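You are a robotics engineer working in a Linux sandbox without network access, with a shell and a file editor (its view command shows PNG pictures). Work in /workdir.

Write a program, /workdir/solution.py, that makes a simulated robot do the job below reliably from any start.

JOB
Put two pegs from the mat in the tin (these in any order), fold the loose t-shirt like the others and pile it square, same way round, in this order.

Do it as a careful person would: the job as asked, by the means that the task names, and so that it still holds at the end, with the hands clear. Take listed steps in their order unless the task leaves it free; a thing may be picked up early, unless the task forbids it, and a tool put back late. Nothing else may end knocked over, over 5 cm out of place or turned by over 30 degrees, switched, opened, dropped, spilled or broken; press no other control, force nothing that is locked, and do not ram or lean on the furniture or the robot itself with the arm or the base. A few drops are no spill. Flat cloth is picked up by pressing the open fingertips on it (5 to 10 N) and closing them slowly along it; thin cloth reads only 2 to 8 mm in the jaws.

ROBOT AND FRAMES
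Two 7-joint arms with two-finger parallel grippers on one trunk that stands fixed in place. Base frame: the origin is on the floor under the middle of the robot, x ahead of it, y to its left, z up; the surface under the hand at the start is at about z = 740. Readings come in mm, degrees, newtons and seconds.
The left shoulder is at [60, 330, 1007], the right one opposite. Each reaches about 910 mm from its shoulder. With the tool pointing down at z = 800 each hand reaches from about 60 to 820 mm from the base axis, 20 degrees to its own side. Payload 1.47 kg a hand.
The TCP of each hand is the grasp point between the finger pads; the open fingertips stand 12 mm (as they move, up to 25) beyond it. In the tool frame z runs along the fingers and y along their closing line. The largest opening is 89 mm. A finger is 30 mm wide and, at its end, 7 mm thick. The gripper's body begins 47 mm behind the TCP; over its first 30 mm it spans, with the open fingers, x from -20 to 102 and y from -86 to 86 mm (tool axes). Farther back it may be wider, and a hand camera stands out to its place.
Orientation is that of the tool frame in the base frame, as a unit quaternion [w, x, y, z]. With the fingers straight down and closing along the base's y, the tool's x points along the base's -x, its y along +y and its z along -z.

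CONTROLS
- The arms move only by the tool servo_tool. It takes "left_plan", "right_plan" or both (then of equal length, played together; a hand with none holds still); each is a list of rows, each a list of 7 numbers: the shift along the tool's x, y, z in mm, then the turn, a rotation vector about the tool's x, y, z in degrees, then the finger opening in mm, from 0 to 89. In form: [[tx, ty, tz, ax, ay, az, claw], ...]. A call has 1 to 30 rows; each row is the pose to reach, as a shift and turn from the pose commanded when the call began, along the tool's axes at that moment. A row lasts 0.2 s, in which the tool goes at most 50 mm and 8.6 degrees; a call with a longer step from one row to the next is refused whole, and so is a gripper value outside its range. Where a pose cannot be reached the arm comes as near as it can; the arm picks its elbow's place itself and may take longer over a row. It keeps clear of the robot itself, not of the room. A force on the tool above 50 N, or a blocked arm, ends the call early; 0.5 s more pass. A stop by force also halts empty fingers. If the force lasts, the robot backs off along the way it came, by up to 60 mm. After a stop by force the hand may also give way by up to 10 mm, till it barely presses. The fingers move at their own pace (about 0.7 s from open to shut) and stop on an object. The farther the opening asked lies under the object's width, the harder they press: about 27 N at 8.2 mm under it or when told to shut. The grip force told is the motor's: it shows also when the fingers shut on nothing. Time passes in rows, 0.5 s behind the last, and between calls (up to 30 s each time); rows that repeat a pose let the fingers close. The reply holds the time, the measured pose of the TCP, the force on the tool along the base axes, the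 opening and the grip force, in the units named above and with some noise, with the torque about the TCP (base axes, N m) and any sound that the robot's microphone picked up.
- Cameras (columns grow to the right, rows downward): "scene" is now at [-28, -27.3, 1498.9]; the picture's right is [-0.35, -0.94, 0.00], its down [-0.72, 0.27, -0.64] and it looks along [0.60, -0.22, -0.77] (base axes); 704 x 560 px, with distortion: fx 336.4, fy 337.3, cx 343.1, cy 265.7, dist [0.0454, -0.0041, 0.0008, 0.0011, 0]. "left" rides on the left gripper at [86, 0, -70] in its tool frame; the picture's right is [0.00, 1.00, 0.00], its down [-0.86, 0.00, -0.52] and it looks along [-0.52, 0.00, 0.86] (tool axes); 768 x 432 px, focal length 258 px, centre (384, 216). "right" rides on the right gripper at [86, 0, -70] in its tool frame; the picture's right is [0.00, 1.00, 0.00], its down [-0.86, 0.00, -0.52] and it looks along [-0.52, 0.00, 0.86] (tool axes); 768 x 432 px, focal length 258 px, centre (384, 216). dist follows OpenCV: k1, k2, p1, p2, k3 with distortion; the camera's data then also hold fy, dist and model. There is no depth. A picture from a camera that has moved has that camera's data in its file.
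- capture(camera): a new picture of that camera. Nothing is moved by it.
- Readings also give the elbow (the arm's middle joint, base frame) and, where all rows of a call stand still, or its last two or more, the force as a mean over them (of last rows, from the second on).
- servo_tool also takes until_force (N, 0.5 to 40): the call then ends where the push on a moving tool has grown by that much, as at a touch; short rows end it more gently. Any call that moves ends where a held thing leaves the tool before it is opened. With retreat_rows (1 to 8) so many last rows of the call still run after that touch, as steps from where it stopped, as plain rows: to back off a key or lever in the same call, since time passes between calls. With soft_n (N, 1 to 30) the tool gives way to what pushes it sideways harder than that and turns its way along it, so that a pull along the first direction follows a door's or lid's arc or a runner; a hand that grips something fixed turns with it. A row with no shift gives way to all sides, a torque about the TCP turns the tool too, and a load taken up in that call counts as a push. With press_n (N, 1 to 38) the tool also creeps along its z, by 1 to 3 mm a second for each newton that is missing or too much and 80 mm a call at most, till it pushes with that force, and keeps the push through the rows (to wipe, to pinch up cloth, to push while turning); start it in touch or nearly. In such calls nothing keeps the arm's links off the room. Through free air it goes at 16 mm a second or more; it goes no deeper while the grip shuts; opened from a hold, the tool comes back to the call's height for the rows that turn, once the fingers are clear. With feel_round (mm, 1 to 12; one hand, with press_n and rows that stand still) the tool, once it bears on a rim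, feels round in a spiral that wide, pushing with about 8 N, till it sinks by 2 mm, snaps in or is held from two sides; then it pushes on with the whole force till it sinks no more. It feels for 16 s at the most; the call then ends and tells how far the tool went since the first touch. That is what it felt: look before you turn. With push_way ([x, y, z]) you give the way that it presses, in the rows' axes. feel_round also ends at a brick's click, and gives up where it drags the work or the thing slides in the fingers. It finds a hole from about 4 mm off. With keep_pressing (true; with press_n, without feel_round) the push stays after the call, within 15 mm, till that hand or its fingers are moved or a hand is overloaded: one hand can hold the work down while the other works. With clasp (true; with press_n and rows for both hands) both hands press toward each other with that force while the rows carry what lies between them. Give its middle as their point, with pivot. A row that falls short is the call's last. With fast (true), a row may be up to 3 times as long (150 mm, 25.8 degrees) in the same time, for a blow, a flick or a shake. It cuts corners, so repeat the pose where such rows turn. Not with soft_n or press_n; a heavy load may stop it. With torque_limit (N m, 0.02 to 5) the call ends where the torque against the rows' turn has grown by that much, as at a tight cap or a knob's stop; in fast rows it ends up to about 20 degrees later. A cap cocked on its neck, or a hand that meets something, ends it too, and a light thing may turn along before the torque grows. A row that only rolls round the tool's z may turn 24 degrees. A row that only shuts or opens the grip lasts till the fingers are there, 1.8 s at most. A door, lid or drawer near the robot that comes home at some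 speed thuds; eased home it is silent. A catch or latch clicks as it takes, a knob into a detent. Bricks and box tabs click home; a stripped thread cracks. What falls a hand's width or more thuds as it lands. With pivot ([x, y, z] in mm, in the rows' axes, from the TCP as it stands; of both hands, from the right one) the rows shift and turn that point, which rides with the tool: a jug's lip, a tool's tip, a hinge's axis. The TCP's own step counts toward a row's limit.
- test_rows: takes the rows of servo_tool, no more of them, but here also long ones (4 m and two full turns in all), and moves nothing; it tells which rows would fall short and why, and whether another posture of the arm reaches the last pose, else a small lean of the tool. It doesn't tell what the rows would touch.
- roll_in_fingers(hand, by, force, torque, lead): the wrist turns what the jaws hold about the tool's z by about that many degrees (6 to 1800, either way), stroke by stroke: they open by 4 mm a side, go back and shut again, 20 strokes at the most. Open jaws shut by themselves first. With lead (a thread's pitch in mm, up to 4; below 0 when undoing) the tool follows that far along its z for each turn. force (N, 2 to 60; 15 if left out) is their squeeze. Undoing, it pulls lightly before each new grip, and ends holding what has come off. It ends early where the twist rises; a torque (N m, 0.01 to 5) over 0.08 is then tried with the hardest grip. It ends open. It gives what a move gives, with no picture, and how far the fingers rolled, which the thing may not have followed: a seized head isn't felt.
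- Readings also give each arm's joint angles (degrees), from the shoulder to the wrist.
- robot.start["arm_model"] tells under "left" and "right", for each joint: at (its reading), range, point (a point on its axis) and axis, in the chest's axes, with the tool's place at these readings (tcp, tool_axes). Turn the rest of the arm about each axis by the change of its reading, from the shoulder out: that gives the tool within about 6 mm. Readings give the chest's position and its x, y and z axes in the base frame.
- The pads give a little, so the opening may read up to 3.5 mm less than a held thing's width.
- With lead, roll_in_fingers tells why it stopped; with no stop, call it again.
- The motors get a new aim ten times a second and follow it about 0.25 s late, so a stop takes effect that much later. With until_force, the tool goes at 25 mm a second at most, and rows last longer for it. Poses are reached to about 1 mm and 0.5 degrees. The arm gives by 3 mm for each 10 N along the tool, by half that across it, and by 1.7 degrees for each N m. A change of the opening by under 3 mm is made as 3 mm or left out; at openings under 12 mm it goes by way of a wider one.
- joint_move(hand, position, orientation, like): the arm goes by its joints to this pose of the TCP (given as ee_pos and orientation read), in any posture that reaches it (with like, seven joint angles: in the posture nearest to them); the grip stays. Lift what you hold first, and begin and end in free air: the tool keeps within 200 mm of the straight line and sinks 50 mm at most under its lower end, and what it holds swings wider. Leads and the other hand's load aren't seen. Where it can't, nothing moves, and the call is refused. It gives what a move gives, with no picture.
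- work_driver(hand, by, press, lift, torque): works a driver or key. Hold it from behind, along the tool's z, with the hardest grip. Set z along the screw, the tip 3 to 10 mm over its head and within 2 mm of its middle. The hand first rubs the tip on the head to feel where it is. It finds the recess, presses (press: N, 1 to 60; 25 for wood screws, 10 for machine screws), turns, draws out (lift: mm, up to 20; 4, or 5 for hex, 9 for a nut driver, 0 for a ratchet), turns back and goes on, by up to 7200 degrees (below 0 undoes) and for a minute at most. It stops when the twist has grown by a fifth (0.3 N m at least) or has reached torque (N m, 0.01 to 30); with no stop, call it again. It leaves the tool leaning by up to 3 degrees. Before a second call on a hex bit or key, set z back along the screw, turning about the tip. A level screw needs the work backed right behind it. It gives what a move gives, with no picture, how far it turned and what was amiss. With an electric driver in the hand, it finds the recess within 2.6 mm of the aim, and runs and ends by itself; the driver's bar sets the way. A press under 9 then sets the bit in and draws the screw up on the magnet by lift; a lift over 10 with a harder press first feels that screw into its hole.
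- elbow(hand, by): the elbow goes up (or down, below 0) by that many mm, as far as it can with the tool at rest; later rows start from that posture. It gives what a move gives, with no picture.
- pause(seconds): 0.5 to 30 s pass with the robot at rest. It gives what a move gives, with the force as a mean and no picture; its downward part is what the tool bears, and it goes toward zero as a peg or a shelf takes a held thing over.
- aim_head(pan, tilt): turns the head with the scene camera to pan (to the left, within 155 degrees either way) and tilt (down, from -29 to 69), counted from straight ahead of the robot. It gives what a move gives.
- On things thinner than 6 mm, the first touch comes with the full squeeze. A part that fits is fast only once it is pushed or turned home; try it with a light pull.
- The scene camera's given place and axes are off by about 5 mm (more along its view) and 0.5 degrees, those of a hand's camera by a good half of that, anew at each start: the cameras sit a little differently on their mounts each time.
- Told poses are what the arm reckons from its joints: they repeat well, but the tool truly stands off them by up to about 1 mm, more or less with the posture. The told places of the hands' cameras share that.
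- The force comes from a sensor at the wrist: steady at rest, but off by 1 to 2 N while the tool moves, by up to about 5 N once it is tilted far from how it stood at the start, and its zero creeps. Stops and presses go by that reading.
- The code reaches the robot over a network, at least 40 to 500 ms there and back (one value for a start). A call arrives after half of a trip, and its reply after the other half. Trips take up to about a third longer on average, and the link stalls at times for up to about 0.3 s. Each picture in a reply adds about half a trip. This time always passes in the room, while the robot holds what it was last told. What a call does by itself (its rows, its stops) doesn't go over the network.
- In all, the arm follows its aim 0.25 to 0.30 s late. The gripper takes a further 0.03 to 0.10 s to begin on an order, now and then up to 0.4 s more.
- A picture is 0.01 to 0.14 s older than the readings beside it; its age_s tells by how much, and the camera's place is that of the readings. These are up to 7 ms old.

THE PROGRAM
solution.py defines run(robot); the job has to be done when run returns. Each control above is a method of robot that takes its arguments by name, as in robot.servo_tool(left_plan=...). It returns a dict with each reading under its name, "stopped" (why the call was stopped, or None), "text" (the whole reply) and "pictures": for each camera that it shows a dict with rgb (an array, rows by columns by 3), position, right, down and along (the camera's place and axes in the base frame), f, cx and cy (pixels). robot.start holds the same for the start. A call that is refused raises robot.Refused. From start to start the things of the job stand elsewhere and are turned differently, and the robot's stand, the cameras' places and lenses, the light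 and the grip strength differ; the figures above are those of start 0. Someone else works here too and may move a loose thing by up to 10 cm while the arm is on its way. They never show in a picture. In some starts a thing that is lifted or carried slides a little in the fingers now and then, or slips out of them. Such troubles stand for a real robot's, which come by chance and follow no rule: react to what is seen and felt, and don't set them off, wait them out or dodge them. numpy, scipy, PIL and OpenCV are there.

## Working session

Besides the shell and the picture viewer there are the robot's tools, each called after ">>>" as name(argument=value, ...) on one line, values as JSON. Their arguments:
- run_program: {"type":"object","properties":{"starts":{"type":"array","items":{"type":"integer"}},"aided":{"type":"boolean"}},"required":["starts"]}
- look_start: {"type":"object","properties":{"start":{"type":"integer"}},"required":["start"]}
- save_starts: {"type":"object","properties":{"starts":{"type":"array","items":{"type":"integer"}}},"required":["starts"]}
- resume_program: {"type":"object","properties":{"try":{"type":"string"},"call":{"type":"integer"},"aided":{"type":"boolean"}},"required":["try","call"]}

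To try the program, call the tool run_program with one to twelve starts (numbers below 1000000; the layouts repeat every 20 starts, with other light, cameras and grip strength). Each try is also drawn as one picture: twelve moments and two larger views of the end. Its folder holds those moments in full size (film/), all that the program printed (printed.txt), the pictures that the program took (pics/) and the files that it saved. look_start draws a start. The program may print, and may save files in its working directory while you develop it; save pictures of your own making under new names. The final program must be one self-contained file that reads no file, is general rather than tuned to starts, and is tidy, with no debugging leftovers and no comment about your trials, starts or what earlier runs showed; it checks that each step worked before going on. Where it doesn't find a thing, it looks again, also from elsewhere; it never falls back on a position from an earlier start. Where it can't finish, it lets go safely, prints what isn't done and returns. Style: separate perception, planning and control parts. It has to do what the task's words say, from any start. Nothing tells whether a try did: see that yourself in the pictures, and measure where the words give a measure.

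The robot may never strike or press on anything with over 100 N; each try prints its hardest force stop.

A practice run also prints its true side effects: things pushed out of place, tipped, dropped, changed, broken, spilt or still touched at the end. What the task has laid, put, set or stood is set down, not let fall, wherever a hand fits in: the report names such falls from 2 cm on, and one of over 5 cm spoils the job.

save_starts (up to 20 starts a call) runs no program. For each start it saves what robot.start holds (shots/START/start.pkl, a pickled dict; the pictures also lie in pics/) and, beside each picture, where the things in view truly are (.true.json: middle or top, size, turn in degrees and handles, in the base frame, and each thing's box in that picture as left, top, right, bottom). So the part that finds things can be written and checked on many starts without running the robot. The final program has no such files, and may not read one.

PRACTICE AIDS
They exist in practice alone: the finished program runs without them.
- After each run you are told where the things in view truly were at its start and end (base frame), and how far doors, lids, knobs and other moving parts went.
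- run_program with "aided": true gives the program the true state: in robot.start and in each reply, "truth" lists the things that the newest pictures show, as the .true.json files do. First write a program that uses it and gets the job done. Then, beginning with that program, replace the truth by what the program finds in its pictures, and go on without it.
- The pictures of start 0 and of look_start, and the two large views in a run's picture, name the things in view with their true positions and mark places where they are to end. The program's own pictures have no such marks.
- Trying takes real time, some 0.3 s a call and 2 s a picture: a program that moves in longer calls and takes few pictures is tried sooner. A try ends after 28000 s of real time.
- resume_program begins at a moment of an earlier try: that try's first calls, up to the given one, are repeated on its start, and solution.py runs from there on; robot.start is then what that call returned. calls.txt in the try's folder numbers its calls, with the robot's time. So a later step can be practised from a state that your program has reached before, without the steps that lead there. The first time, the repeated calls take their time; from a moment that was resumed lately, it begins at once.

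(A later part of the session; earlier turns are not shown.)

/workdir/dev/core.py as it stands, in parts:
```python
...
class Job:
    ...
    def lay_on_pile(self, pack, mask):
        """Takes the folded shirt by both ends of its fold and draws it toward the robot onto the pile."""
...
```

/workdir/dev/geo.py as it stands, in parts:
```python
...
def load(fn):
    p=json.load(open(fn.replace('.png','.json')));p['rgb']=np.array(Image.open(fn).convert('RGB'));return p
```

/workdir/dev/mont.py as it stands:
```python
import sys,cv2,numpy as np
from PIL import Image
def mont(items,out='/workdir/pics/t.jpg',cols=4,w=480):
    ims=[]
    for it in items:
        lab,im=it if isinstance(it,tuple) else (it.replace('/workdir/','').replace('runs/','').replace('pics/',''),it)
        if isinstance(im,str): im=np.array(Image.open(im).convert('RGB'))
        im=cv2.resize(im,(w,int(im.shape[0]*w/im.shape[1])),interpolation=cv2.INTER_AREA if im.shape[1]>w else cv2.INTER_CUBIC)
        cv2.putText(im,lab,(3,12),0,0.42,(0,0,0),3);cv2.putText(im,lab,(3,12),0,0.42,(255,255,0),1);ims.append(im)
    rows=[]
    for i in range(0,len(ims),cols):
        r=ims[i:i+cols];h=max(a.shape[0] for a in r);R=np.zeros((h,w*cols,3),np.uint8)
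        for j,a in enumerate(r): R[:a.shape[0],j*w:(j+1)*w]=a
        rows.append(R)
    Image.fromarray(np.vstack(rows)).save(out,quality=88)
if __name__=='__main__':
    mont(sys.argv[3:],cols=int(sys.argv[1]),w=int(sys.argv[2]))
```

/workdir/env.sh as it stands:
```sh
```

View /workdir/pics/t.jpg

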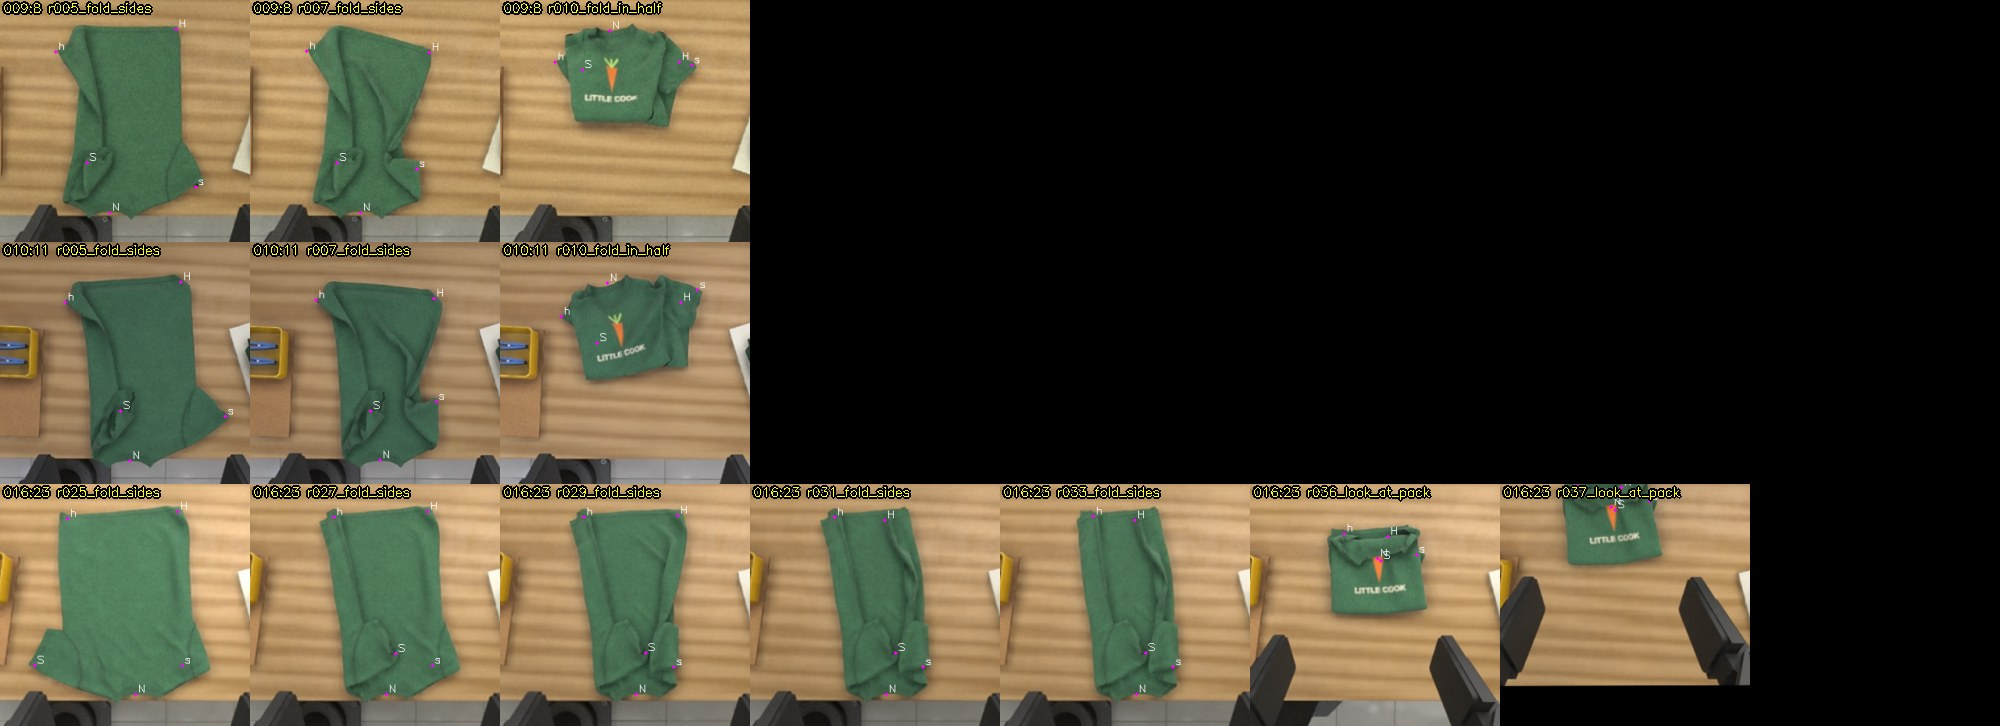

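```bash
cd /workdir; . ./env.sh; for s in 50 56 59; do echo == $s; grep -n "lay_on_pile\|pack_grips\|square\|ALL" runs/017_start$s/log.txt | grep -v File | cut -c1-420 | tail -n 12; done; tail -n 24 runs/017_start59/log.txt | head -8 | cut -c1-400; python3 - <<'E'
import glob
from core import *
from geo import load
from mont import mont
it=[]
for s in (50,56,59):
    for f in sorted(glob.glob(f'/workdir/runs/017_start{s}/s*lay_on_pile.png')):
        it.append((f[-28:],load(f)['rgb'][90:370,180:520]))
    fs=sorted(glob.glob(f'/workdir/runs/017_start{s}/film/*'));print(fs[-4:])
    from PIL import Image
    it.append(('end',np.array(Image.open(fs[-1]).convert('RGB'))))
mont(it,cols=3,w=640)
E
```

```text
== 50
213:[4241|354.0|c186]   = pack_grips {left:([511.8, -238.8],[0.7, 0.7],44.0,None),right:([518.3, -447.1],[-0.7, 0.7],44.0,None)}
221:[4305|364.0|c192]   = pack_grips {left:([658.5, -222.5],[0.7, 0.7],44.0,None),right:([668.4, -431.6],[-0.7, 0.7],44.0,None)}
236:[4342|380.7|c203]   = pack_grips {left:([658.5, -222.6],[0.7, 0.7],44.0,None),right:([668.4, -431.6],[-0.7, 0.7],44.0,None)}
237:[4342|380.7|c203]   = pack_grips {left:([658.5, -222.6],[0.7, 0.7],44.0,None),right:([668.4, -431.6],[-0.7, 0.7],44.0,None)}
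242:[4532|398.6|c208] pile_up.lay_on_pile 6 l [638,-221,858] gap 6.3 F [0.3,-3.0,-0.4] q [30,60,25,58,-31,39,12]; r [642,-436,862] gap 7.7 F [0.5,2.9,-0.7] q [-39,27,26,106,9,41,-66]; 
243:[4627|402.9|c210] pile_up.lay_on_pile 16 l [365,-222,824] gap 6.3 F [0.6,-3.0,0.9] q [49,30,11,112,-54,16,61]; r [356,-442,823] gap 7.7 F [1.5,2.9,0.1] q [-59,-14,24,160,56,45,-125]; 
244:[4633|402.9|c211] ALL [('peg', [587.0, -9.0, 760.0], -83.0), ('tin', None, -83.0), ('peg', [549.0, -13.0, 760.0], -83.0), ('green t-s', [453.0, -336.0, 799.0], None), ('folded gr', [415.0, -326.0, 779.0], -95.0), ('folded gr', [451.0, -330.0, 758.0], -94.0), ('cream lin', [468.0, -332.0, 744.0], -91.0), ('mat', [502.0, -18.0, 744.0], -84.0), ('tin', [571.0, -10.0, 768.0], -83.0)]
256:    self.lay_on_pile(*self.slide_pack(np.array([PACK_X, self.pile.frame.origin[1]]), (PACK_X + 60, line)))
== 56
224:[4184|353.0|c194]   = pack_grips {left:([535.4, -245.7],[0.7, 0.7],44.0,None),right:([534.7, -444.2],[-0.7, 0.7],44.0,None)}
232:[4250|362.6|c200]   = pack_grips {left:([669.6, -225.5],[0.7, 0.7],44.0,None),right:([664.9, -424.5],[-0.7, 0.7],44.0,None)}
247:[4295|383.7|c211]   = pack_grips {left:([670.7, -225.9],[0.7, 0.7],44.0,None),right:([665.2, -424.4],[-0.7, 0.7],44.0,None)}
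248:[4295|383.7|c211]   = pack_grips {left:([670.7, -225.9],[0.7, 0.7],44.0,None),right:([665.2, -424.4],[-0.7, 0.7],44.0,None)}
253:[4499|400.3|c216] pile_up.lay_on_pile 6 l [649,-221,858] gap 5.3 F [-0.3,-2.7,0.3] q [29,60,24,60,-30,33,12]; r [639,-428,862] gap 7.1 F [0.0,2.3,-0.2] q [-26,23,13,109,18,39,-72]; 
254:[4567|404.2|c218] pile_up.lay_on_pile 16 l [372,-228,825] gap 5.3 F [0.5,-2.6,1.8] q [49,30,10,111,-49,14,56]; r [362,-435,826] gap 7.1 F [1.2,2.0,0.8] q [-38,-15,5,162,55,39,-123]; 
255:[4604|406.2|c220] lay_on_pile.let_go 3 l [356,-211,890] gap 40.0 F [-0.2,-0.1,0.4] q [44,20,18,116,-40,20,48]; r [344,-453,891] gap 40.0 F [0.4,0.1,0.4] q [-45,-28,4,160,41,53,-113]; 
256:[4604|406.2|c220] ALL [('peg', [629.0, -21.0, 760.0], -93.0), ('tin', None, -92.0), ('peg', [591.0, -19.0, 760.0], -92.0), ('green t-s', [455.0, -342.0, 799.0], None), ('folded gr', [428.0, -326.0, 779.0], -97.0), ('folded gr', [452.0, -330.0, 758.0], -96.0), ('cream lin', [469.0, -330.0, 744.0], -91.0), ('mat', [543.0, -20.0, 744.0], -92.0), ('tin', [613.0, -23.0, 768.0], -92.0)]
268:    self.square_up()
== 59
211:[3537|323.5|c183]   = pack_grips {left:([511.6, -247.6],[0.7, 0.7],44.0,None),right:([507.4, -464.4],[-0.7, 0.7],44.0,None)}
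219:[3702|333.2|c189]   = pack_grips {left:([664.9, -220.3],[0.7, 0.7],44.0,None),right:([664.3, -435.1],[-0.7, 0.7],44.0,None)}
234:[3748|350.4|c200]   = pack_grips {left:([665.8, -220.8],[0.7, 0.7],44.0,None),right:([665.4, -435.9],[-0.7, 0.7],44.0,None)}
235:[3748|350.4|c200]   = pack_grips {left:([665.8, -220.8],[0.7, 0.7],44.0,None),right:([665.4, -435.9],[-0.7, 0.7],44.0,None)}
240:[4047|366.6|c205] pile_up.lay_on_pile 6 l [644,-218,860] gap 6.6 F [0.7,-3.0,-0.1] q [33,59,19,58,-23,37,8]; r [639,-440,863] gap 6.3 F [-0.4,3.1,-0.4] q [-46,27,34,108,4,40,-64]; 
241:[4118|370.6|c207] pile_up.lay_on_pile 16 l [366,-218,826] gap 6.6 F [1.0,-2.7,1.0] q [59,28,1,114,-43,11,54]; r [353,-442,823] gap 6.3 F [0.2,3.2,0.2] q [-68,-17,33,161,59,47,-129]; 
242:[4146|373.2|c209] lay_on_pile.let_go 3 l [349,-203,890] gap 39.9 F [0.5,0.1,0.2] q [54,17,8,119,-35,18,46]; r [337,-460,890] gap 40.2 F [0.0,0.2,-0.2] q [-72,-30,27,158,50,63,-123]; 
243:[4149|375.7|c210] square_up.look_at_board 5 fast l [398,90,1000] gap 88.9 F [0.2,-0.1,0.0] q [30,-12,5,124,1,68,-10]; r [400,-324,1116] gap 88.9 F [-0.4,0.1,0.2] q [-69,-73,32,140,55,86,-45]; 
249:[4167|381.8|c213] ALL [('peg', [599.0, -22.0, 760.0], -96.0), ('tin', None, -96.0), ('peg', [561.0, -18.0, 760.0], -96.0), ('green t-s', [453.0, -333.0, 796.0], None), ('folded gr', [459.0, -327.0, 779.0], -88.0), ('cream lin', [464.0, -324.0, 744.0], -90.0), ('folded gr', [469.0, -322.0, 758.0], -91.0), ('mat', [509.0, -19.0, 744.0], -96.0), ('tin', [579.0, -26.0, 768.0], -96.0)]
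[4155|379.4|c212] pile_up.slide_board 10 fast r [322,-374,865] gap 88.9 F [-0.3,0.4,0.4] q [-87,-97,65,158,70,105,114]; 
[4167|381.8|c213] pile_up.slide_board 4 r [323,-374,795] gap 88.9 F [-0.4,-1.0,2.0] q [-51,-26,50,168,37,35,144]; stopped in row 4 (right hand): the force on the tool passed its limit at 50 N (the reading
[4167|381.8|c213] ALL [('peg', [599.0, -22.0, 760.0], -96.0), ('tin', None, -96.0), ('peg', [561.0, -18.0, 760.0], -96.0), ('green t-s', [453.0, -333.0, 796.0], None), ('folded gr', [459.0, -327.0, 779.0], -88.0), ('cream lin', [464.0, -324.0, 744.0], -90.0), ('folded gr', [469.0, -322.0, 758.0], -91.0), ('mat', [509.0, -19.0, 744.0], -96.0), ('tin', [579.0, -26.0, 768.0], -96.0)]
[4167|381.8|c213] Traceback (most recent call last):
  File "/workdir/dev/spy.py", line 62, in main
    try: fn(spy,core)
         ~~^^^^^^^^^^
  File "solution.py", line 8, in exp
['/workdir/runs/017_start50/film/08_288s.png', '/workdir/runs/017_start50/film/09_329s.png', '/workdir/runs/017_start50/film/10_393s.png', '/workdir/runs/017_start50/film/11_403s.png']
['/workdir/runs/017_start56/film/08_293s.png', '/workdir/runs/017_start56/film/09_330s.png', '/workdir/runs/017_start56/film/10_395s.png', '/workdir/runs/017_start56/film/11_406s.png']
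['/workdir/runs/017_start59/film/08_258s.png', '/workdir/runs/017_start59/film/09_310s.png', '/workdir/runs/017_start59/film/10_350s.png', '/workdir/runs/017_start59/film/11_382s.png']
```

View /workdir/pics/t.jpg

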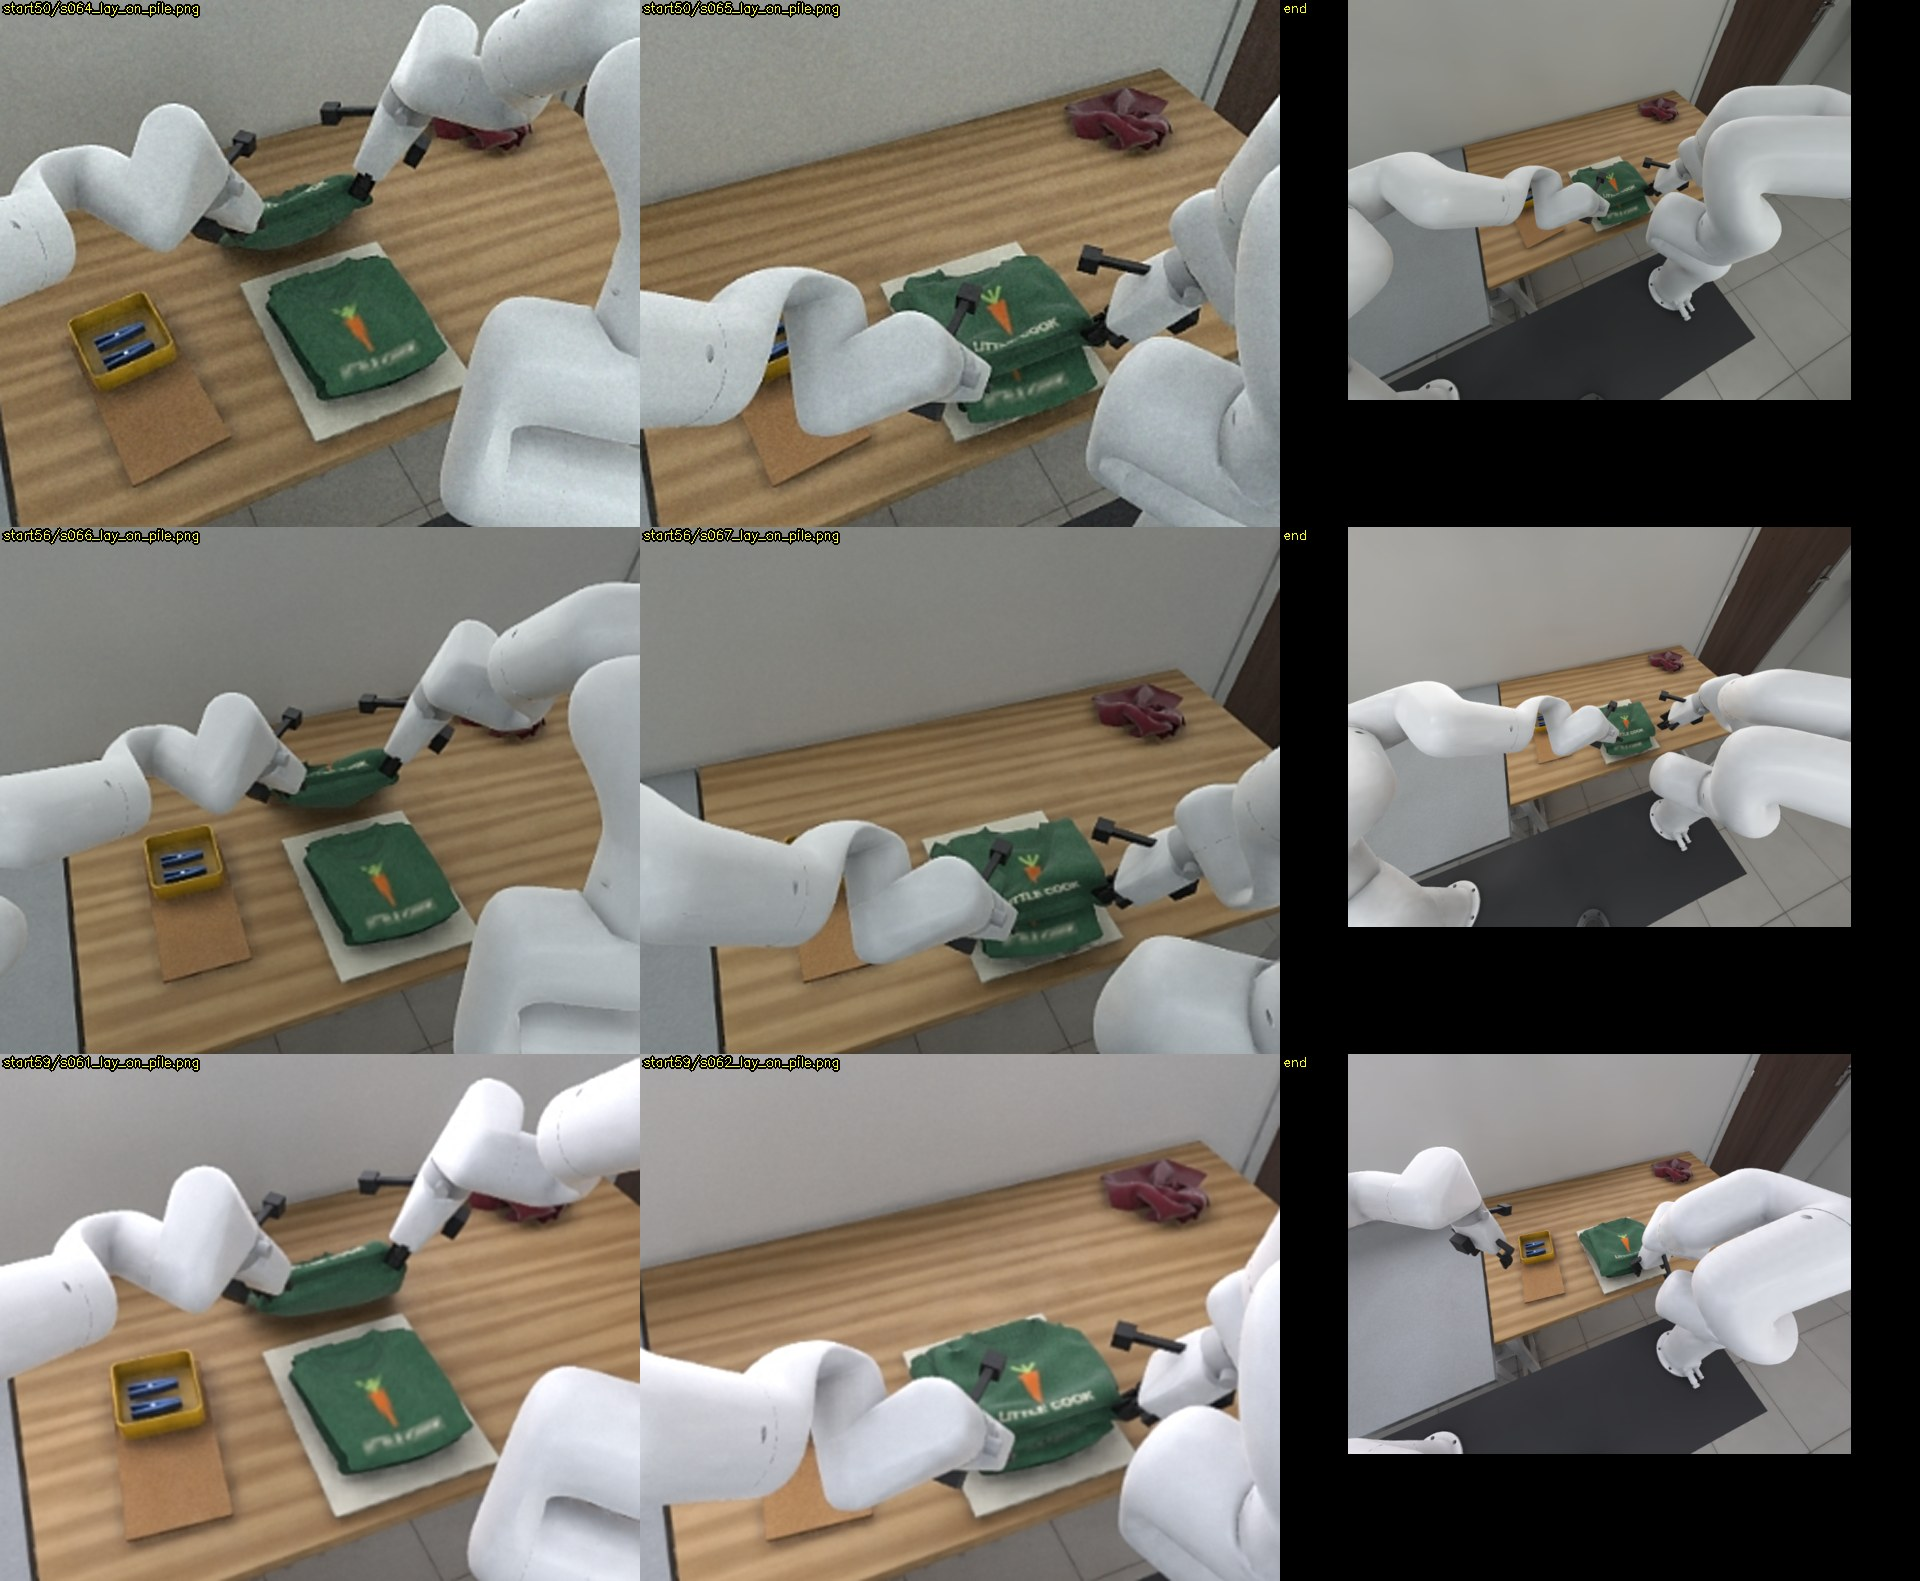

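```bash
cd /workdir; . ./env.sh; sed -n '221,248p' runs/017_start59/log.txt | cut -c1-260; for s in 50 56; do grep -n "find_board\|slide_board" runs/017_start$s/log.txt | cut -c1-220; done; python3 - <<'E'
import json
for s,n in ((50,'r061_look_at_board'),(50,'r062_look_at_board'),(56,'r063_look_at_board'),(56,'r064_look_at_board'),(59,'r058_look_at_board'),(59,'r059_look_at_board'),(59,'r063_look_at_board')):
    j=json.load(open(f'runs/017_start{s}/{n}.json'))
    print(s,n,[(t['name'][:9],t.get('centre'),t.get('yaw'),t.get('size')) for t in j['all'] if t['name'][:4] in('fold','crea')])
print(j['truth'])
E
```

```text
[3706|335.2|c191]   pic r058_look_at_board [[854, -215, 755], [852, -436, 761], [745, -326, 748], [782, -345, 755], [876, -326, 744]] 0.34 778.0
[3706|335.2|c191]   = find_board (F(537,-821,11.8),249.9,309.3)
[3710|337.5|c192] pile_up.slide_board 3 fast r [404,-899,864] gap 88.9 F [-0.4,0.1,0.1] q [-58,45,-3,70,4,66,-73]; 
[3714|339.7|c193] pile_up.slide_board 4 r [404,-900,766] gap 88.9 F [-0.4,0.1,-0.3] q [-57,52,-3,73,4,55,-73]; 
[3735|345.6|c194] slide_board.press 26 press_n r [326,-372,759] gap 90.3 F [-0.2,-7.5,23.4] q [-21,-9,15,171,4,16,-12]; 
[3737|346.5|c195] pile_up.slide_board 2 r [313,-369,837] gap 88.9 F [-0.5,0.4,0.4] q [-18,-33,11,170,9,42,-17]; stopped in row 2 (right hand): the held thing left the tool; the commanded pose is now the
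[3739|347.3|c196] pile_up.slide_board 1 r [317,-372,849] gap 88.9 F [-0.4,0.4,0.1] q [-18,-35,12,169,8,44,-16]; 
[3741|348.8|c197] slide_board.look_at_board 4 fast l [400,90,1000] gap 88.9 F [-0.1,-0.4,-0.1] q [7,-13,26,124,6,68,-15]; r [398,-325,1116] gap 88.9 F [-0.2,0.2,0.2] q [-14,-54,10,145,13,57,-10]; 
[3743|348.8|c198]   pic r059_look_at_board [[854, -215, 755], [852, -436, 761], [745, -326, 748], [782, -345, 755], [876, -326, 744]] 0.34 778.0
[3743|348.8|c198]   = find_board (F(469,-324,0.0),248.0,310.0)
[3746|350.4|c199] look_at_pack.look_at_shirt 4 fast l [400,90,1000] gap 88.9 F [0.2,-0.1,0.0] q [7,-13,26,124,6,68,-15]; r [669,-326,1074] gap 88.9 F [-0.7,0.4,0.1] q [-21,4,22,107,-3,39,3]; 
[3748|350.4|c200]   pic r060_look_at_pack [[854, -215, 755], [852, -436, 761], [745, -326, 748], [782, -345, 755], [876, -326, 744]] 0.34 778.0
[3748|350.4|c200]   FAULT it measures 255 by 235 mm (F(764,-327,1.0),255.4,235.4) [ 6. 11.  4.  2.]
[3748|350.4|c200]   = pack_grips {left:([665.8, -220.8],[0.7, 0.7],44.0,None),right:([665.4, -435.9],[-0.7, 0.7],44.0,None)}
[3748|350.4|c200]   = pack_grips {left:([665.8, -220.8],[0.7, 0.7],44.0,None),right:([665.4, -435.9],[-0.7, 0.7],44.0,None)}
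[3754|353.3|c201] pinch.pinch 5 fast l [662,-219,852] gap 44.1 F [0.6,0.0,0.2] q [31,59,18,63,-25,24,11]; r [666,-435,848] gap 43.8 F [-0.4,0.0,0.0] q [-25,36,19,88,-13,58,-48]; 
[3776|354.5|c202] pinch.pinch 3 l [662,-218,782] gap 44.1 F [0.5,0.0,0.2] q [32,67,16,61,-26,19,12]; r [665,-436,777] gap 43.8 F [-0.2,0.0,0.4] q [-25,43,19,90,-16,50,-46]; 
[3958|361.9|c203] pinch.press 7 press_n l [664,-219,773] gap 7.3 F [-1.0,-0.4,6.8] q [33,68,15,60,-26,18,12]; 
[4017|364.8|c204] pinch.press 7 press_n r [666,-432,772] gap 6.3 F [-1.3,3.6,7.3] q [-25,43,19,91,-17,48,-46]; 
[4047|366.6|c205] pile_up.lay_on_pile 6 l [644,-218,860] gap 6.6 F [0.7,-3.0,-0.1] q [33,59,19,58,-23,37,8]; r [639,-440,863] gap 6.3 F [-0.4,3.1,-0.4] q [-46,27,34,108,4,40,-64]; 
[4118|370.6|c207] pile_up.lay_on_pile 16 l [366,-218,826] gap 6.6 F [1.0,-2.7,1.0] q [59,28,1,114,-43,11,54]; r [353,-442,823] gap 6.3 F [0.2,3.2,0.2] q [-68,-17,33,161,59,47,-129]; 
[4146|373.2|c209] lay_on_pile.let_go 3 l [349,-203,890] gap 39.9 F [0.5,0.1,0.2] q [54,17,8,119,-35,18,46]; r [337,-460,890] gap 40.2 F [0.0,0.2,-0.2] q [-72,-30,27,158,50,63,-123]; 
[4149|375.7|c210] square_up.look_at_board 5 fast l [398,90,1000] gap 88.9 F [0.2,-0.1,0.0] q [30,-12,5,124,1,68,-10]; r [400,-324,1116] gap 88.9 F [-0.4,0.1,0.2] q [-69,-73,32,140,55,86,-45]; 
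[4151|375.7|c211]   pic r063_look_at_board [[561, -203, 794], [563, -456, 758], [451, -334, 794], [484, -351, 795], [558, -346, 797]] 0.32 833.0
[4151|375.7|c211]   = find_board (F(469,-324,0.0),248.0,310.0)
[4151|375.7|c211] PRINT overhang [25. 10. 31.  4.] Pile(frame=<core.Frame object at 0x7f65ecaebee0>, width=np.float64(204.22716513523346), depth=np.float64(226.1068441627529), top=785.7961194377793)
[4155|379.4|c212] pile_up.slide_board 10 fast r [322,-374,865] gap 88.9 F [-0.3,0.4,0.4] q [-87,-97,65,158,70,105,114]; 
[4167|381.8|c213] pile_up.slide_board 4 r [323,-374,795] gap 88.9 F [-0.4,-1.0,2.0] q [-51,-26,50,168,37,35,144]; stopped in row 4 (right hand): the force on the tool passed its limit at 50 N (the reading
45:[91|51.6|c32]   = find_board (F(493,-761,13.4),250.9,310.6)
224:[4309|366.3|c194]   = find_board (F(493,-762,13.5),251.0,311.2)
225:[4312|368.2|c195] pile_up.slide_board 3 fast r [362,-845,866] gap 88.5 F [0.6,0.1,-0.3] q [-50,30,-12,94,8,56,-78]; 
226:[4315|369.7|c196] pile_up.slide_board 4 r [361,-845,765] gap 88.5 F [0.8,0.1,-0.2] q [-52,39,-10,97,10,44,-80]; 
227:[4330|375.3|c197] slide_board.press 24 press_n r [325,-371,759] gap 90.3 F [0.3,-7.2,22.1] q [-15,-9,7,171,1,16,-10]; 
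228:[4333|376.3|c198] pile_up.slide_board 2 r [313,-368,828] gap 88.5 F [0.8,0.3,-0.1] q [-13,-31,5,171,5,39,-14]; stopped in row 2 (right hand): the held thing left the tool; the commanded pose is now the
229:[4334|377.2|c199] pile_up.slide_board 1 r [317,-371,849] gap 88.5 F [0.7,0.2,-0.5] q [-13,-35,6,169,4,43,-13]; 
230:[4336|378.7|c200] slide_board.look_at_board 4 fast l [400,90,1000] gap 88.9 F [0.3,-0.1,-0.1] q [-2,-14,34,124,8,68,-17]; r [398,-325,1116] gap 88.5 F [0.6,0.2,-0.7] q [-9,-53,7,145,8,57,-6]; 
232:[4337|378.7|c201]   = find_board (F(472,-328,-0.9),251.4,311.7)
56:[118|58.8|c39]   = find_board (F(530,-824,11.1),249.1,308.6)
235:[4255|364.8|c202]   = find_board (F(530,-823,11.1),249.8,309.1)
236:[4257|366.4|c203] pile_up.slide_board 3 fast r [396,-901,866] gap 88.7 F [0.0,0.2,0.4] q [-28,58,-58,68,49,77,-93]; 
237:[4259|367.8|c204] pile_up.slide_board 4 r [395,-901,764] gap 88.7 F [-0.4,-0.1,0.4] q [-28,66,-53,71,53,67,-95]; 
238:[4277|373.6|c205] slide_board.press 26 press_n r [321,-372,759] gap 90.5 F [0.2,-6.0,21.6] q [107,31,-98,167,63,33,-53]; 
239:[4279|374.6|c206] pile_up.slide_board 2 r [309,-370,842] gap 88.7 F [0.0,0.0,0.6] q [122,53,-125,167,49,60,-48]; 
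240:[4281|376.0|c207] slide_board.look_at_board 4 fast l [400,90,1000] gap 88.7 F [-0.1,0.0,0.9] q [-7,-15,39,124,10,68,-18]; r [398,-327,1116] gap 88.7 F [-0.3,0.1,0.2] q [124,66,-150,141,46,76,-38]; 
243:[4290|381.2|c209]   = find_board (F(467,-328,-0.5),250.1,310.4)
50 r061_look_at_board [('folded gr', [485.0, -769.0, 779.0], -76.0, [215.0, 244.0, 21.0]), ('folded gr', [495.0, -756.0, 758.0], -78.0, [215.0, 244.0, 21.0]), ('cream lin', [490.0, -765.0, 744.0], -77.0, [250.0, 310.0, 8.0])]
50 r062_look_at_board [('folded gr', [463.0, -335.0, 779.0], -90.0, [215.0, 244.0, 21.0]), ('folded gr', [471.0, -331.0, 758.0], -93.0, [215.0, 244.0, 21.0]), ('cream lin', [468.0, -332.0, 744.0], -91.0, [250.0, 310.0, 8.0])]
56 r063_look_at_board [('folded gr', [527.0, -830.0, 779.0], -78.0, [215.0, 244.0, 21.0]), ('folded gr', [538.0, -817.0, 758.0], -80.0, [215.0, 244.0, 21.0]), ('cream lin', [532.0, -826.0, 744.0], -79.0, [250.0, 310.0, 8.0])]
56 r064_look_at_board [('folded gr', [463.0, -333.0, 779.0], -89.0, [215.0, 244.0, 21.0]), ('folded gr', [472.0, -329.0, 758.0], -92.0, [215.0, 244.0, 21.0]), ('cream lin', [469.0, -330.0, 744.0], -91.0, [250.0, 310.0, 8.0])]
59 r058_look_at_board [('folded gr', [528.0, -825.0, 779.0], -77.0, [215.0, 244.0, 21.0]), ('folded gr', [539.0, -812.0, 758.0], -80.0, [215.0, 244.0, 21.0]), ('cream lin', [533.0, -821.0, 744.0], -78.0, [250.0, 310.0, 8.0])]
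59 r059_look_at_board [('folded gr', [458.0, -327.0, 779.0], -89.0, [215.0, 244.0, 21.0]), ('folded gr', [467.0, -323.0, 758.0], -92.0, [215.0, 244.0, 21.0]), ('cream lin', [464.0, -324.0, 744.0], -90.0, [250.0, 310.0, 8.0])]
59 r063_look_at_board [('folded gr', [456.0, -327.0, 779.0], -89.0, [215.0, 244.0, 21.0]), ('folded gr', [466.0, -323.0, 758.0], -92.0, [215.0, 244.0, 21.0]), ('cream lin', [464.0, -324.0, 744.0], -90.0, [250.0, 310.0, 8.0])]
{'name': 'green t-shirt', 'centre': [450.0, -331.0, 798.0], 'corners': [[352.0, -203.0, 793.0], [351.0, -450.0, 792.0], [571.0, -455.0, 765.0], [563.0, -196.0, 774.0]], 'top_z': 833.0, 'own_corners': [[561.0, -203.0, 794.0], [563.0, -456.0, 758.0], [451.0, -334.0, 794.0], [484.0, -351.0, 795.0]], 'lies_open': 0.32, 'neck': [558.0, -346.0, 797.0]}
```

```bash
cd /workdir; . ./env.sh; for s in 42 46 48 49 53; do echo == $s; grep -n -B2 "PRINT" runs/017_start$s/log.txt | grep -v "pic \|^--" | cut -c1-330; tail -n 3 runs/017_start$s/log.txt | cut -c1-200; done; python3 dev/strip.py 017 42,46,48,49,50,53,56,59 '^r.*(spread)' 10 200 pad
```

```text
== 42
132-[2903|224.3|c116] spread.lay_stretched 21 l [289,-191,783] gap 2.5 F [0.8,-1.8,0.3] q [70,33,-4,104,3,44,1]; r [292,-647,783] gap 4.8 F [0.1,1.4,0.6] q [-150,-44,99,140,61,51,40]; 
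133-[2934|227.0|c118] lay_stretched.let_go 3 l [289,-191,847] gap 28.3 F [0.5,0.1,0.1] q [69,27,-4,102,2,52,1]; r [292,-647,857] gap 28.0 F [-0.1,-0.1,0.2] q [-140,-43,82,139,51,60,46];  left hand out of reach, approached as far as the arm can: row 3 (row 3: the arm would meet the other arm; short by 8.0 mm and 0.0 degrees)
134:[2934|227.0|c118] PRINT Spreading the shirt again: a pose was out of reach
core.Mishap: a pose was out of reach

[2936|228.4|c119] END
== 46
10-[18|15.5|c7] put_pegs.take_peg 5 l [438,-70,792] gap 35.6 F [0.3,0.1,0.1] q [26,31,23,109,-16,44,-38]; 
11-[20|16.8|c8] put_pegs.take_peg 7 until_force l [439,-70,789] gap 35.6 F [-0.2,0.1,1.0] q [26,31,22,109,-16,43,-38]; stopped in row 3 (left hand): the force on the tool changed by as much as was asked; the c
12:[20|16.8|c8] PRINT Trying a peg again: a finger came down on something
150-[2974|248.6|c126] spread.lay_by_hem 17 l [232,-201,1254] gap 3.2 F [-0.4,0.5,0.1] q [63,12,11,60,-3,91,22]; r [235,-472,1257] gap 3.7 F [0.1,0.6,-0.2] q [-91,-40,21,96,16,121,-105]; 
151-[3001|251.5|c128] spread.lay_by_hem 21 l [234,-204,1187] gap 2.1 F [-0.2,0.0,-0.1] q [64,15,11,64,-3,92,23]; r [235,-473,1162] gap 3.7 F [-0.1,0.5,-0.3] q [-85,-50,21,119,16,108,-105];  left hand out of reach, approached as far as the arm can: row 2 (row 2: the arm would meet the other arm; short by 25.0 mm and 3.0 degrees)
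152:[3003|251.5|c129] PRINT Spreading the shirt again: a pose was out of reach
TimeoutError

[4609|408.1|c203] END
== 48
163-[3261|267.4|c147] spread.lay_by_hem 17 l [233,-202,1254] gap 3.9 F [-0.4,-0.1,0.0] q [64,12,9,59,-2,91,33]; r [239,-470,1260] gap 2.1 F [0.0,0.0,0.1] q [-89,-39,22,95,15,122,-114]; 
164-[3270|268.5|c149] spread.lay_by_hem 21 l [234,-206,1180] gap 3.9 F [-0.3,-0.1,-0.1] q [65,16,10,64,-3,92,33]; r [235,-471,1164] gap 2.1 F [-0.2,0.2,0.0] q [-87,-51,22,119,17,109,-117];  left hand out of reach, approached as far as the arm can: row 2 (row 2: the arm would meet the other arm; short by 17.0 mm and 2.0 degrees)
165:[3272|268.5|c150] PRINT Spreading the shirt again: a pose was out of reach
179-[3487|287.6|c162] pinch.press 7 press_n r [634,-264,766] gap 1.6 F [-1.4,0.7,6.2] q [-122,-64,112,97,65,67,-82]; 
180-[3554|290.9|c163] spread.take_lowest_corner 13 r [420,-251,1308] gap 0.5 F [-0.2,-0.3,-0.5] q [-86,-22,63,61,26,124,-99]; 
181:[3557|290.9|c164] PRINT Spreading the shirt again: something slipped out of the fingers
223-[4407|367.9|c203] spread.lay_stretched 11 l [474,-151,1209] gap 7.1 F [-0.2,-0.2,0.3] q [46,19,4,61,-2,77,-45]; r [480,-522,1214] gap 3.7 F [-0.3,0.0,0.0] q [-18,5,-8,70,0,105,-115]; 
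224-[4443|372.3|c205] spread.lay_stretched 16 until_force l [476,-66,1213] gap 0.0 F [0.2,-0.6,0.4] q [41,15,3,62,-1,90,-51]; r [480,-611,1215] gap 3.7 F [-0.3,0.1,-0.1] q [-25,13,-12,60,3,105,-126]; stopped in row 14 (left hand): the held thing left the tool; the commanded pose is now the
225:[4445|372.3|c206] PRINT Spreading the shirt again: something slipped out of the fingers
TimeoutError

[4644|396.4|c220] END
== 49
TimeoutError

[4611|407.0|c196] END
== 53
core.Mishap: the left hand caught no cloth

[4625|421.9|c179] END
```

View /workdir/pics/t.jpg

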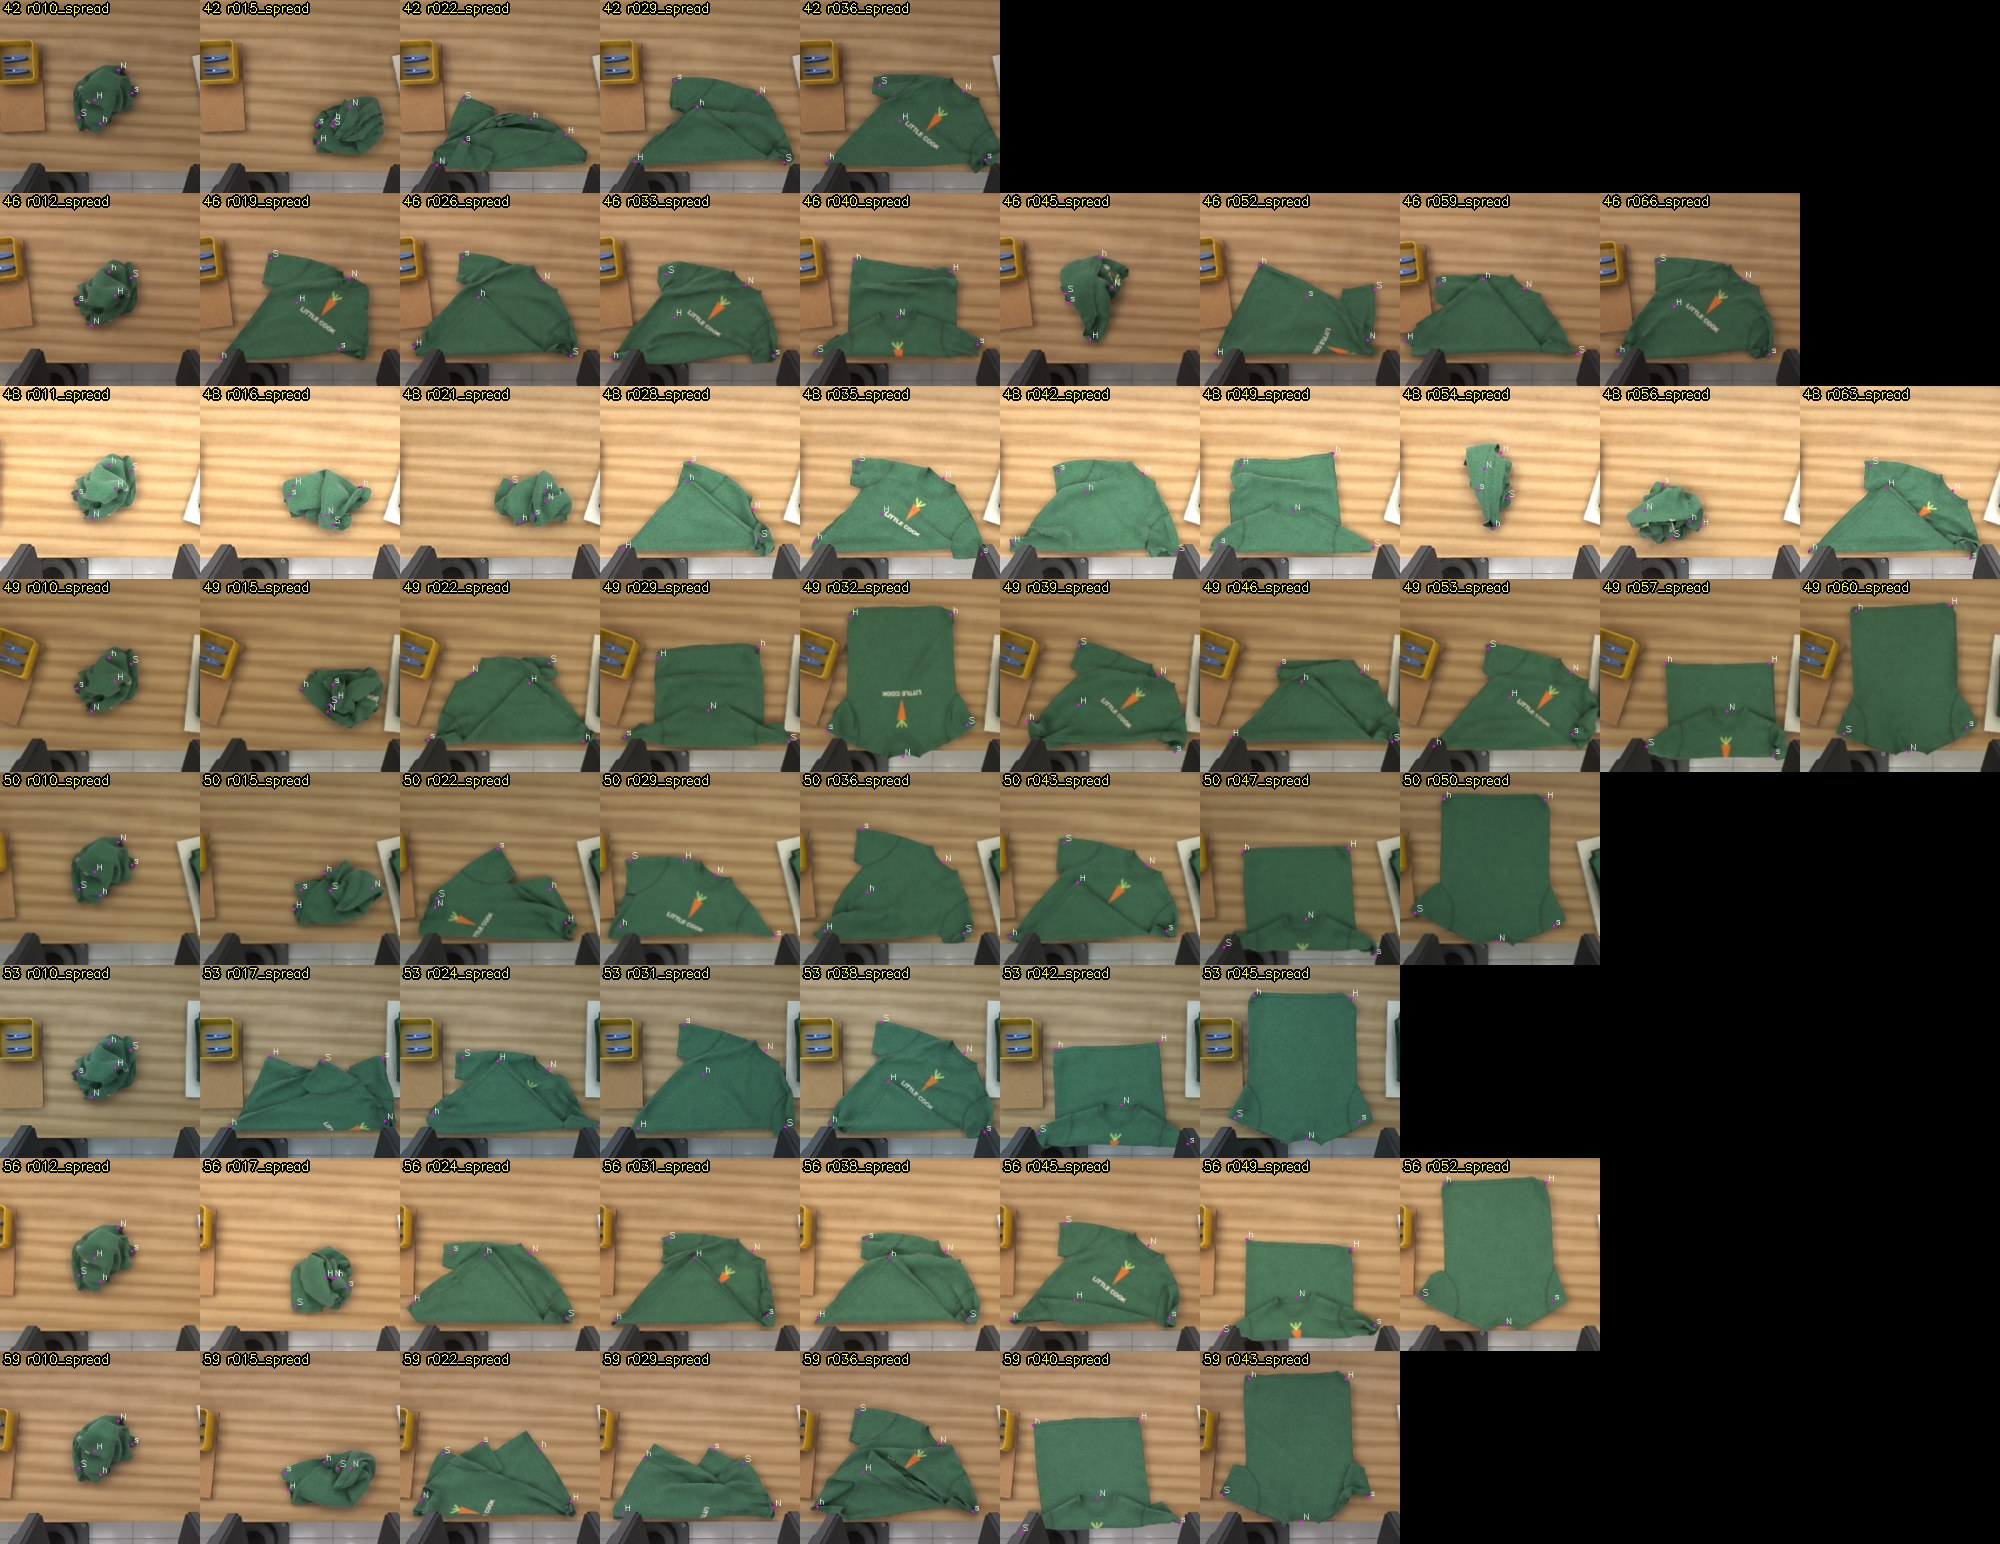

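```bash
cd /workdir; . ./env.sh; for s in 42 46 48 49 50 53 56 59; do echo == $s; grep "_spread \|find_flank\|sleeve_grips\|is_face_up" runs/017_start$s/log.txt | sed -e 's/^\[[^]]*\] *//' | awk '/^pic/{printf "\n%s ",$2;next} /find_flank/{n=split($3,a,",");printf "%s ",a[n];next} /face_up/{printf "%s ",$3;next} /sleeve_grips/{printf "%s",($3~/left/)?"BOTH":(($3~/right/)?"R":"-")}'; echo; done; grep -h "lay_by_hem" runs/017_start{49,50,53,56,59}/log.txt runs/008_start1[0-3]/log.txt| grep " 17 \| 18 " | cut -c1-220
```

```text
== 42

r010_spread 15.3) 17.7) -
r015_spread 
r022_spread 6.6) 7.0) R
r029_spread 6.1) 4.2) R
r036_spread 6.6) 3.9) True R
== 46

r012_spread 15.4) 17.9) -
r019_spread 6.4) 2.5) R
r026_spread 6.6) 3.7) False R
r033_spread 5.1) 5.4) R
r040_spread 
r045_spread 7.7) 7.8) -
r052_spread 6.8) 2.3) R
r059_spread 7.4) 7.2) R
r066_spread 5.9) 5.8) R
== 48

r011_spread 15.5) 18.1) -
r016_spread 
r021_spread 
r028_spread 6.3) 6.2) R
r035_spread 5.7) 4.2) R
r042_spread 5.9) 6.5) R
r049_spread 
r054_spread 11.3) 8.7) -
r056_spread 15.4) 15.2) -
r063_spread 6.4) 4.4) R
r071_spread 10.0) 11.0) -
== 49

r010_spread 15.5) 18.0) -
r015_spread 
r022_spread 5.1) 7.7) R
r029_spread 
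r032_spread True 4.8) 5.0) R
r039_spread 6.4) 4.4) R
r046_spread 7.7) 5.8) R
r053_spread 6.4) 3.2) True R
r057_spread 
r060_spread False 
== 50

r010_spread 15.4) 17.7) -
r015_spread 
r022_spread 5.9) 7.7) R
r029_spread 7.1) 6.6) R
r036_spread 5.8) 2.6) False R
r043_spread 6.2) 3.2) True R
r047_spread 
r050_spread False 
== 53

r010_spread 15.5) 18.0) -
r017_spread 7.6) 4.8) R
r024_spread 9.5) 4.9) R
r031_spread 6.3) 1.4) False R
r038_spread 6.0) 1.8) True R
r042_spread 
r045_spread False 
== 56

r012_spread 15.4) 17.7) -
r017_spread 
r024_spread 10.1) 5.3) R
r031_spread 6.8) 5.5) R
r038_spread 6.7) 5.3) R
r045_spread 6.6) 2.5) True R
r049_spread 
r052_spread False 
== 59

r010_spread 15.4) 17.7) -
r015_spread 
r022_spread 7.0) 6.4) R
r029_spread 7.6) 7.1) R
r036_spread 6.3) 2.5) True R
r040_spread 
r043_spread False 
[2304|186.5|c92] spread.lay_by_hem 17 l [232,-218,1254] gap 4.8 F [0.3,0.1,-0.5] q [64,12,11,62,-3,86,32]; r [237,-494,1258] gap 2.8 F [0.3,0.0,-0.6] q [-20,-32,-11,95,-7,117,-80]; 
[4339|366.6|c176] spread.lay_by_hem 17 l [232,-209,1253] gap 1.6 F [0.3,0.1,-0.2] q [80,14,-10,57,3,92,26]; r [238,-508,1259] gap 3.6 F [0.2,-0.5,-0.6] q [-85,-33,20,93,12,118,-107]; 
[3451|282.0|c145] spread.lay_by_hem 17 l [231,-193,1254] gap 2.1 F [0.0,-0.3,-0.4] q [57,10,18,63,-4,90,31]; r [237,-486,1258] gap 4.5 F [0.5,0.4,-0.4] q [-72,-34,14,95,9,118,-103]; 
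[4020|324.8|c132] spread.lay_by_hem 17 l [232,-217,1252] gap 2.6 F [0.6,-0.5,-0.5] q [84,11,-15,62,4,86,29]; r [236,-506,1257] gap 3.5 F [-0.3,0.0,0.0] q [-89,-35,21,94,13,118,-114]; 
[3395|287.1|c153] spread.lay_by_hem 17 l [233,-190,1256] gap 2.5 F [0.0,-0.3,0.0] q [54,10,21,63,-4,90,24]; r [238,-482,1258] gap 3.7 F [-0.1,-0.1,-0.4] q [-12,-34,-13,95,-8,118,-68]; 
[2836|226.6|c125] spread.lay_by_hem 17 l [231,-190,1254] gap 1.8 F [0.4,-0.1,-0.1] q [61,9,13,64,-2,89,32]; r [237,-481,1259] gap 4.5 F [-0.1,0.3,-0.3] q [-62,-33,10,95,6,118,-99]; 
[835|116.7|c59] spread.lay_by_hem 18 l [234,-202,1256] gap 1.5 F [-0.2,-0.3,-0.5] q [71,12,1,59,0,91,22]; r [238,-503,1259] gap 2.8 F [-0.3,0.1,-0.3] q [-12,-32,-16,94,-10,118,-70]; 
```

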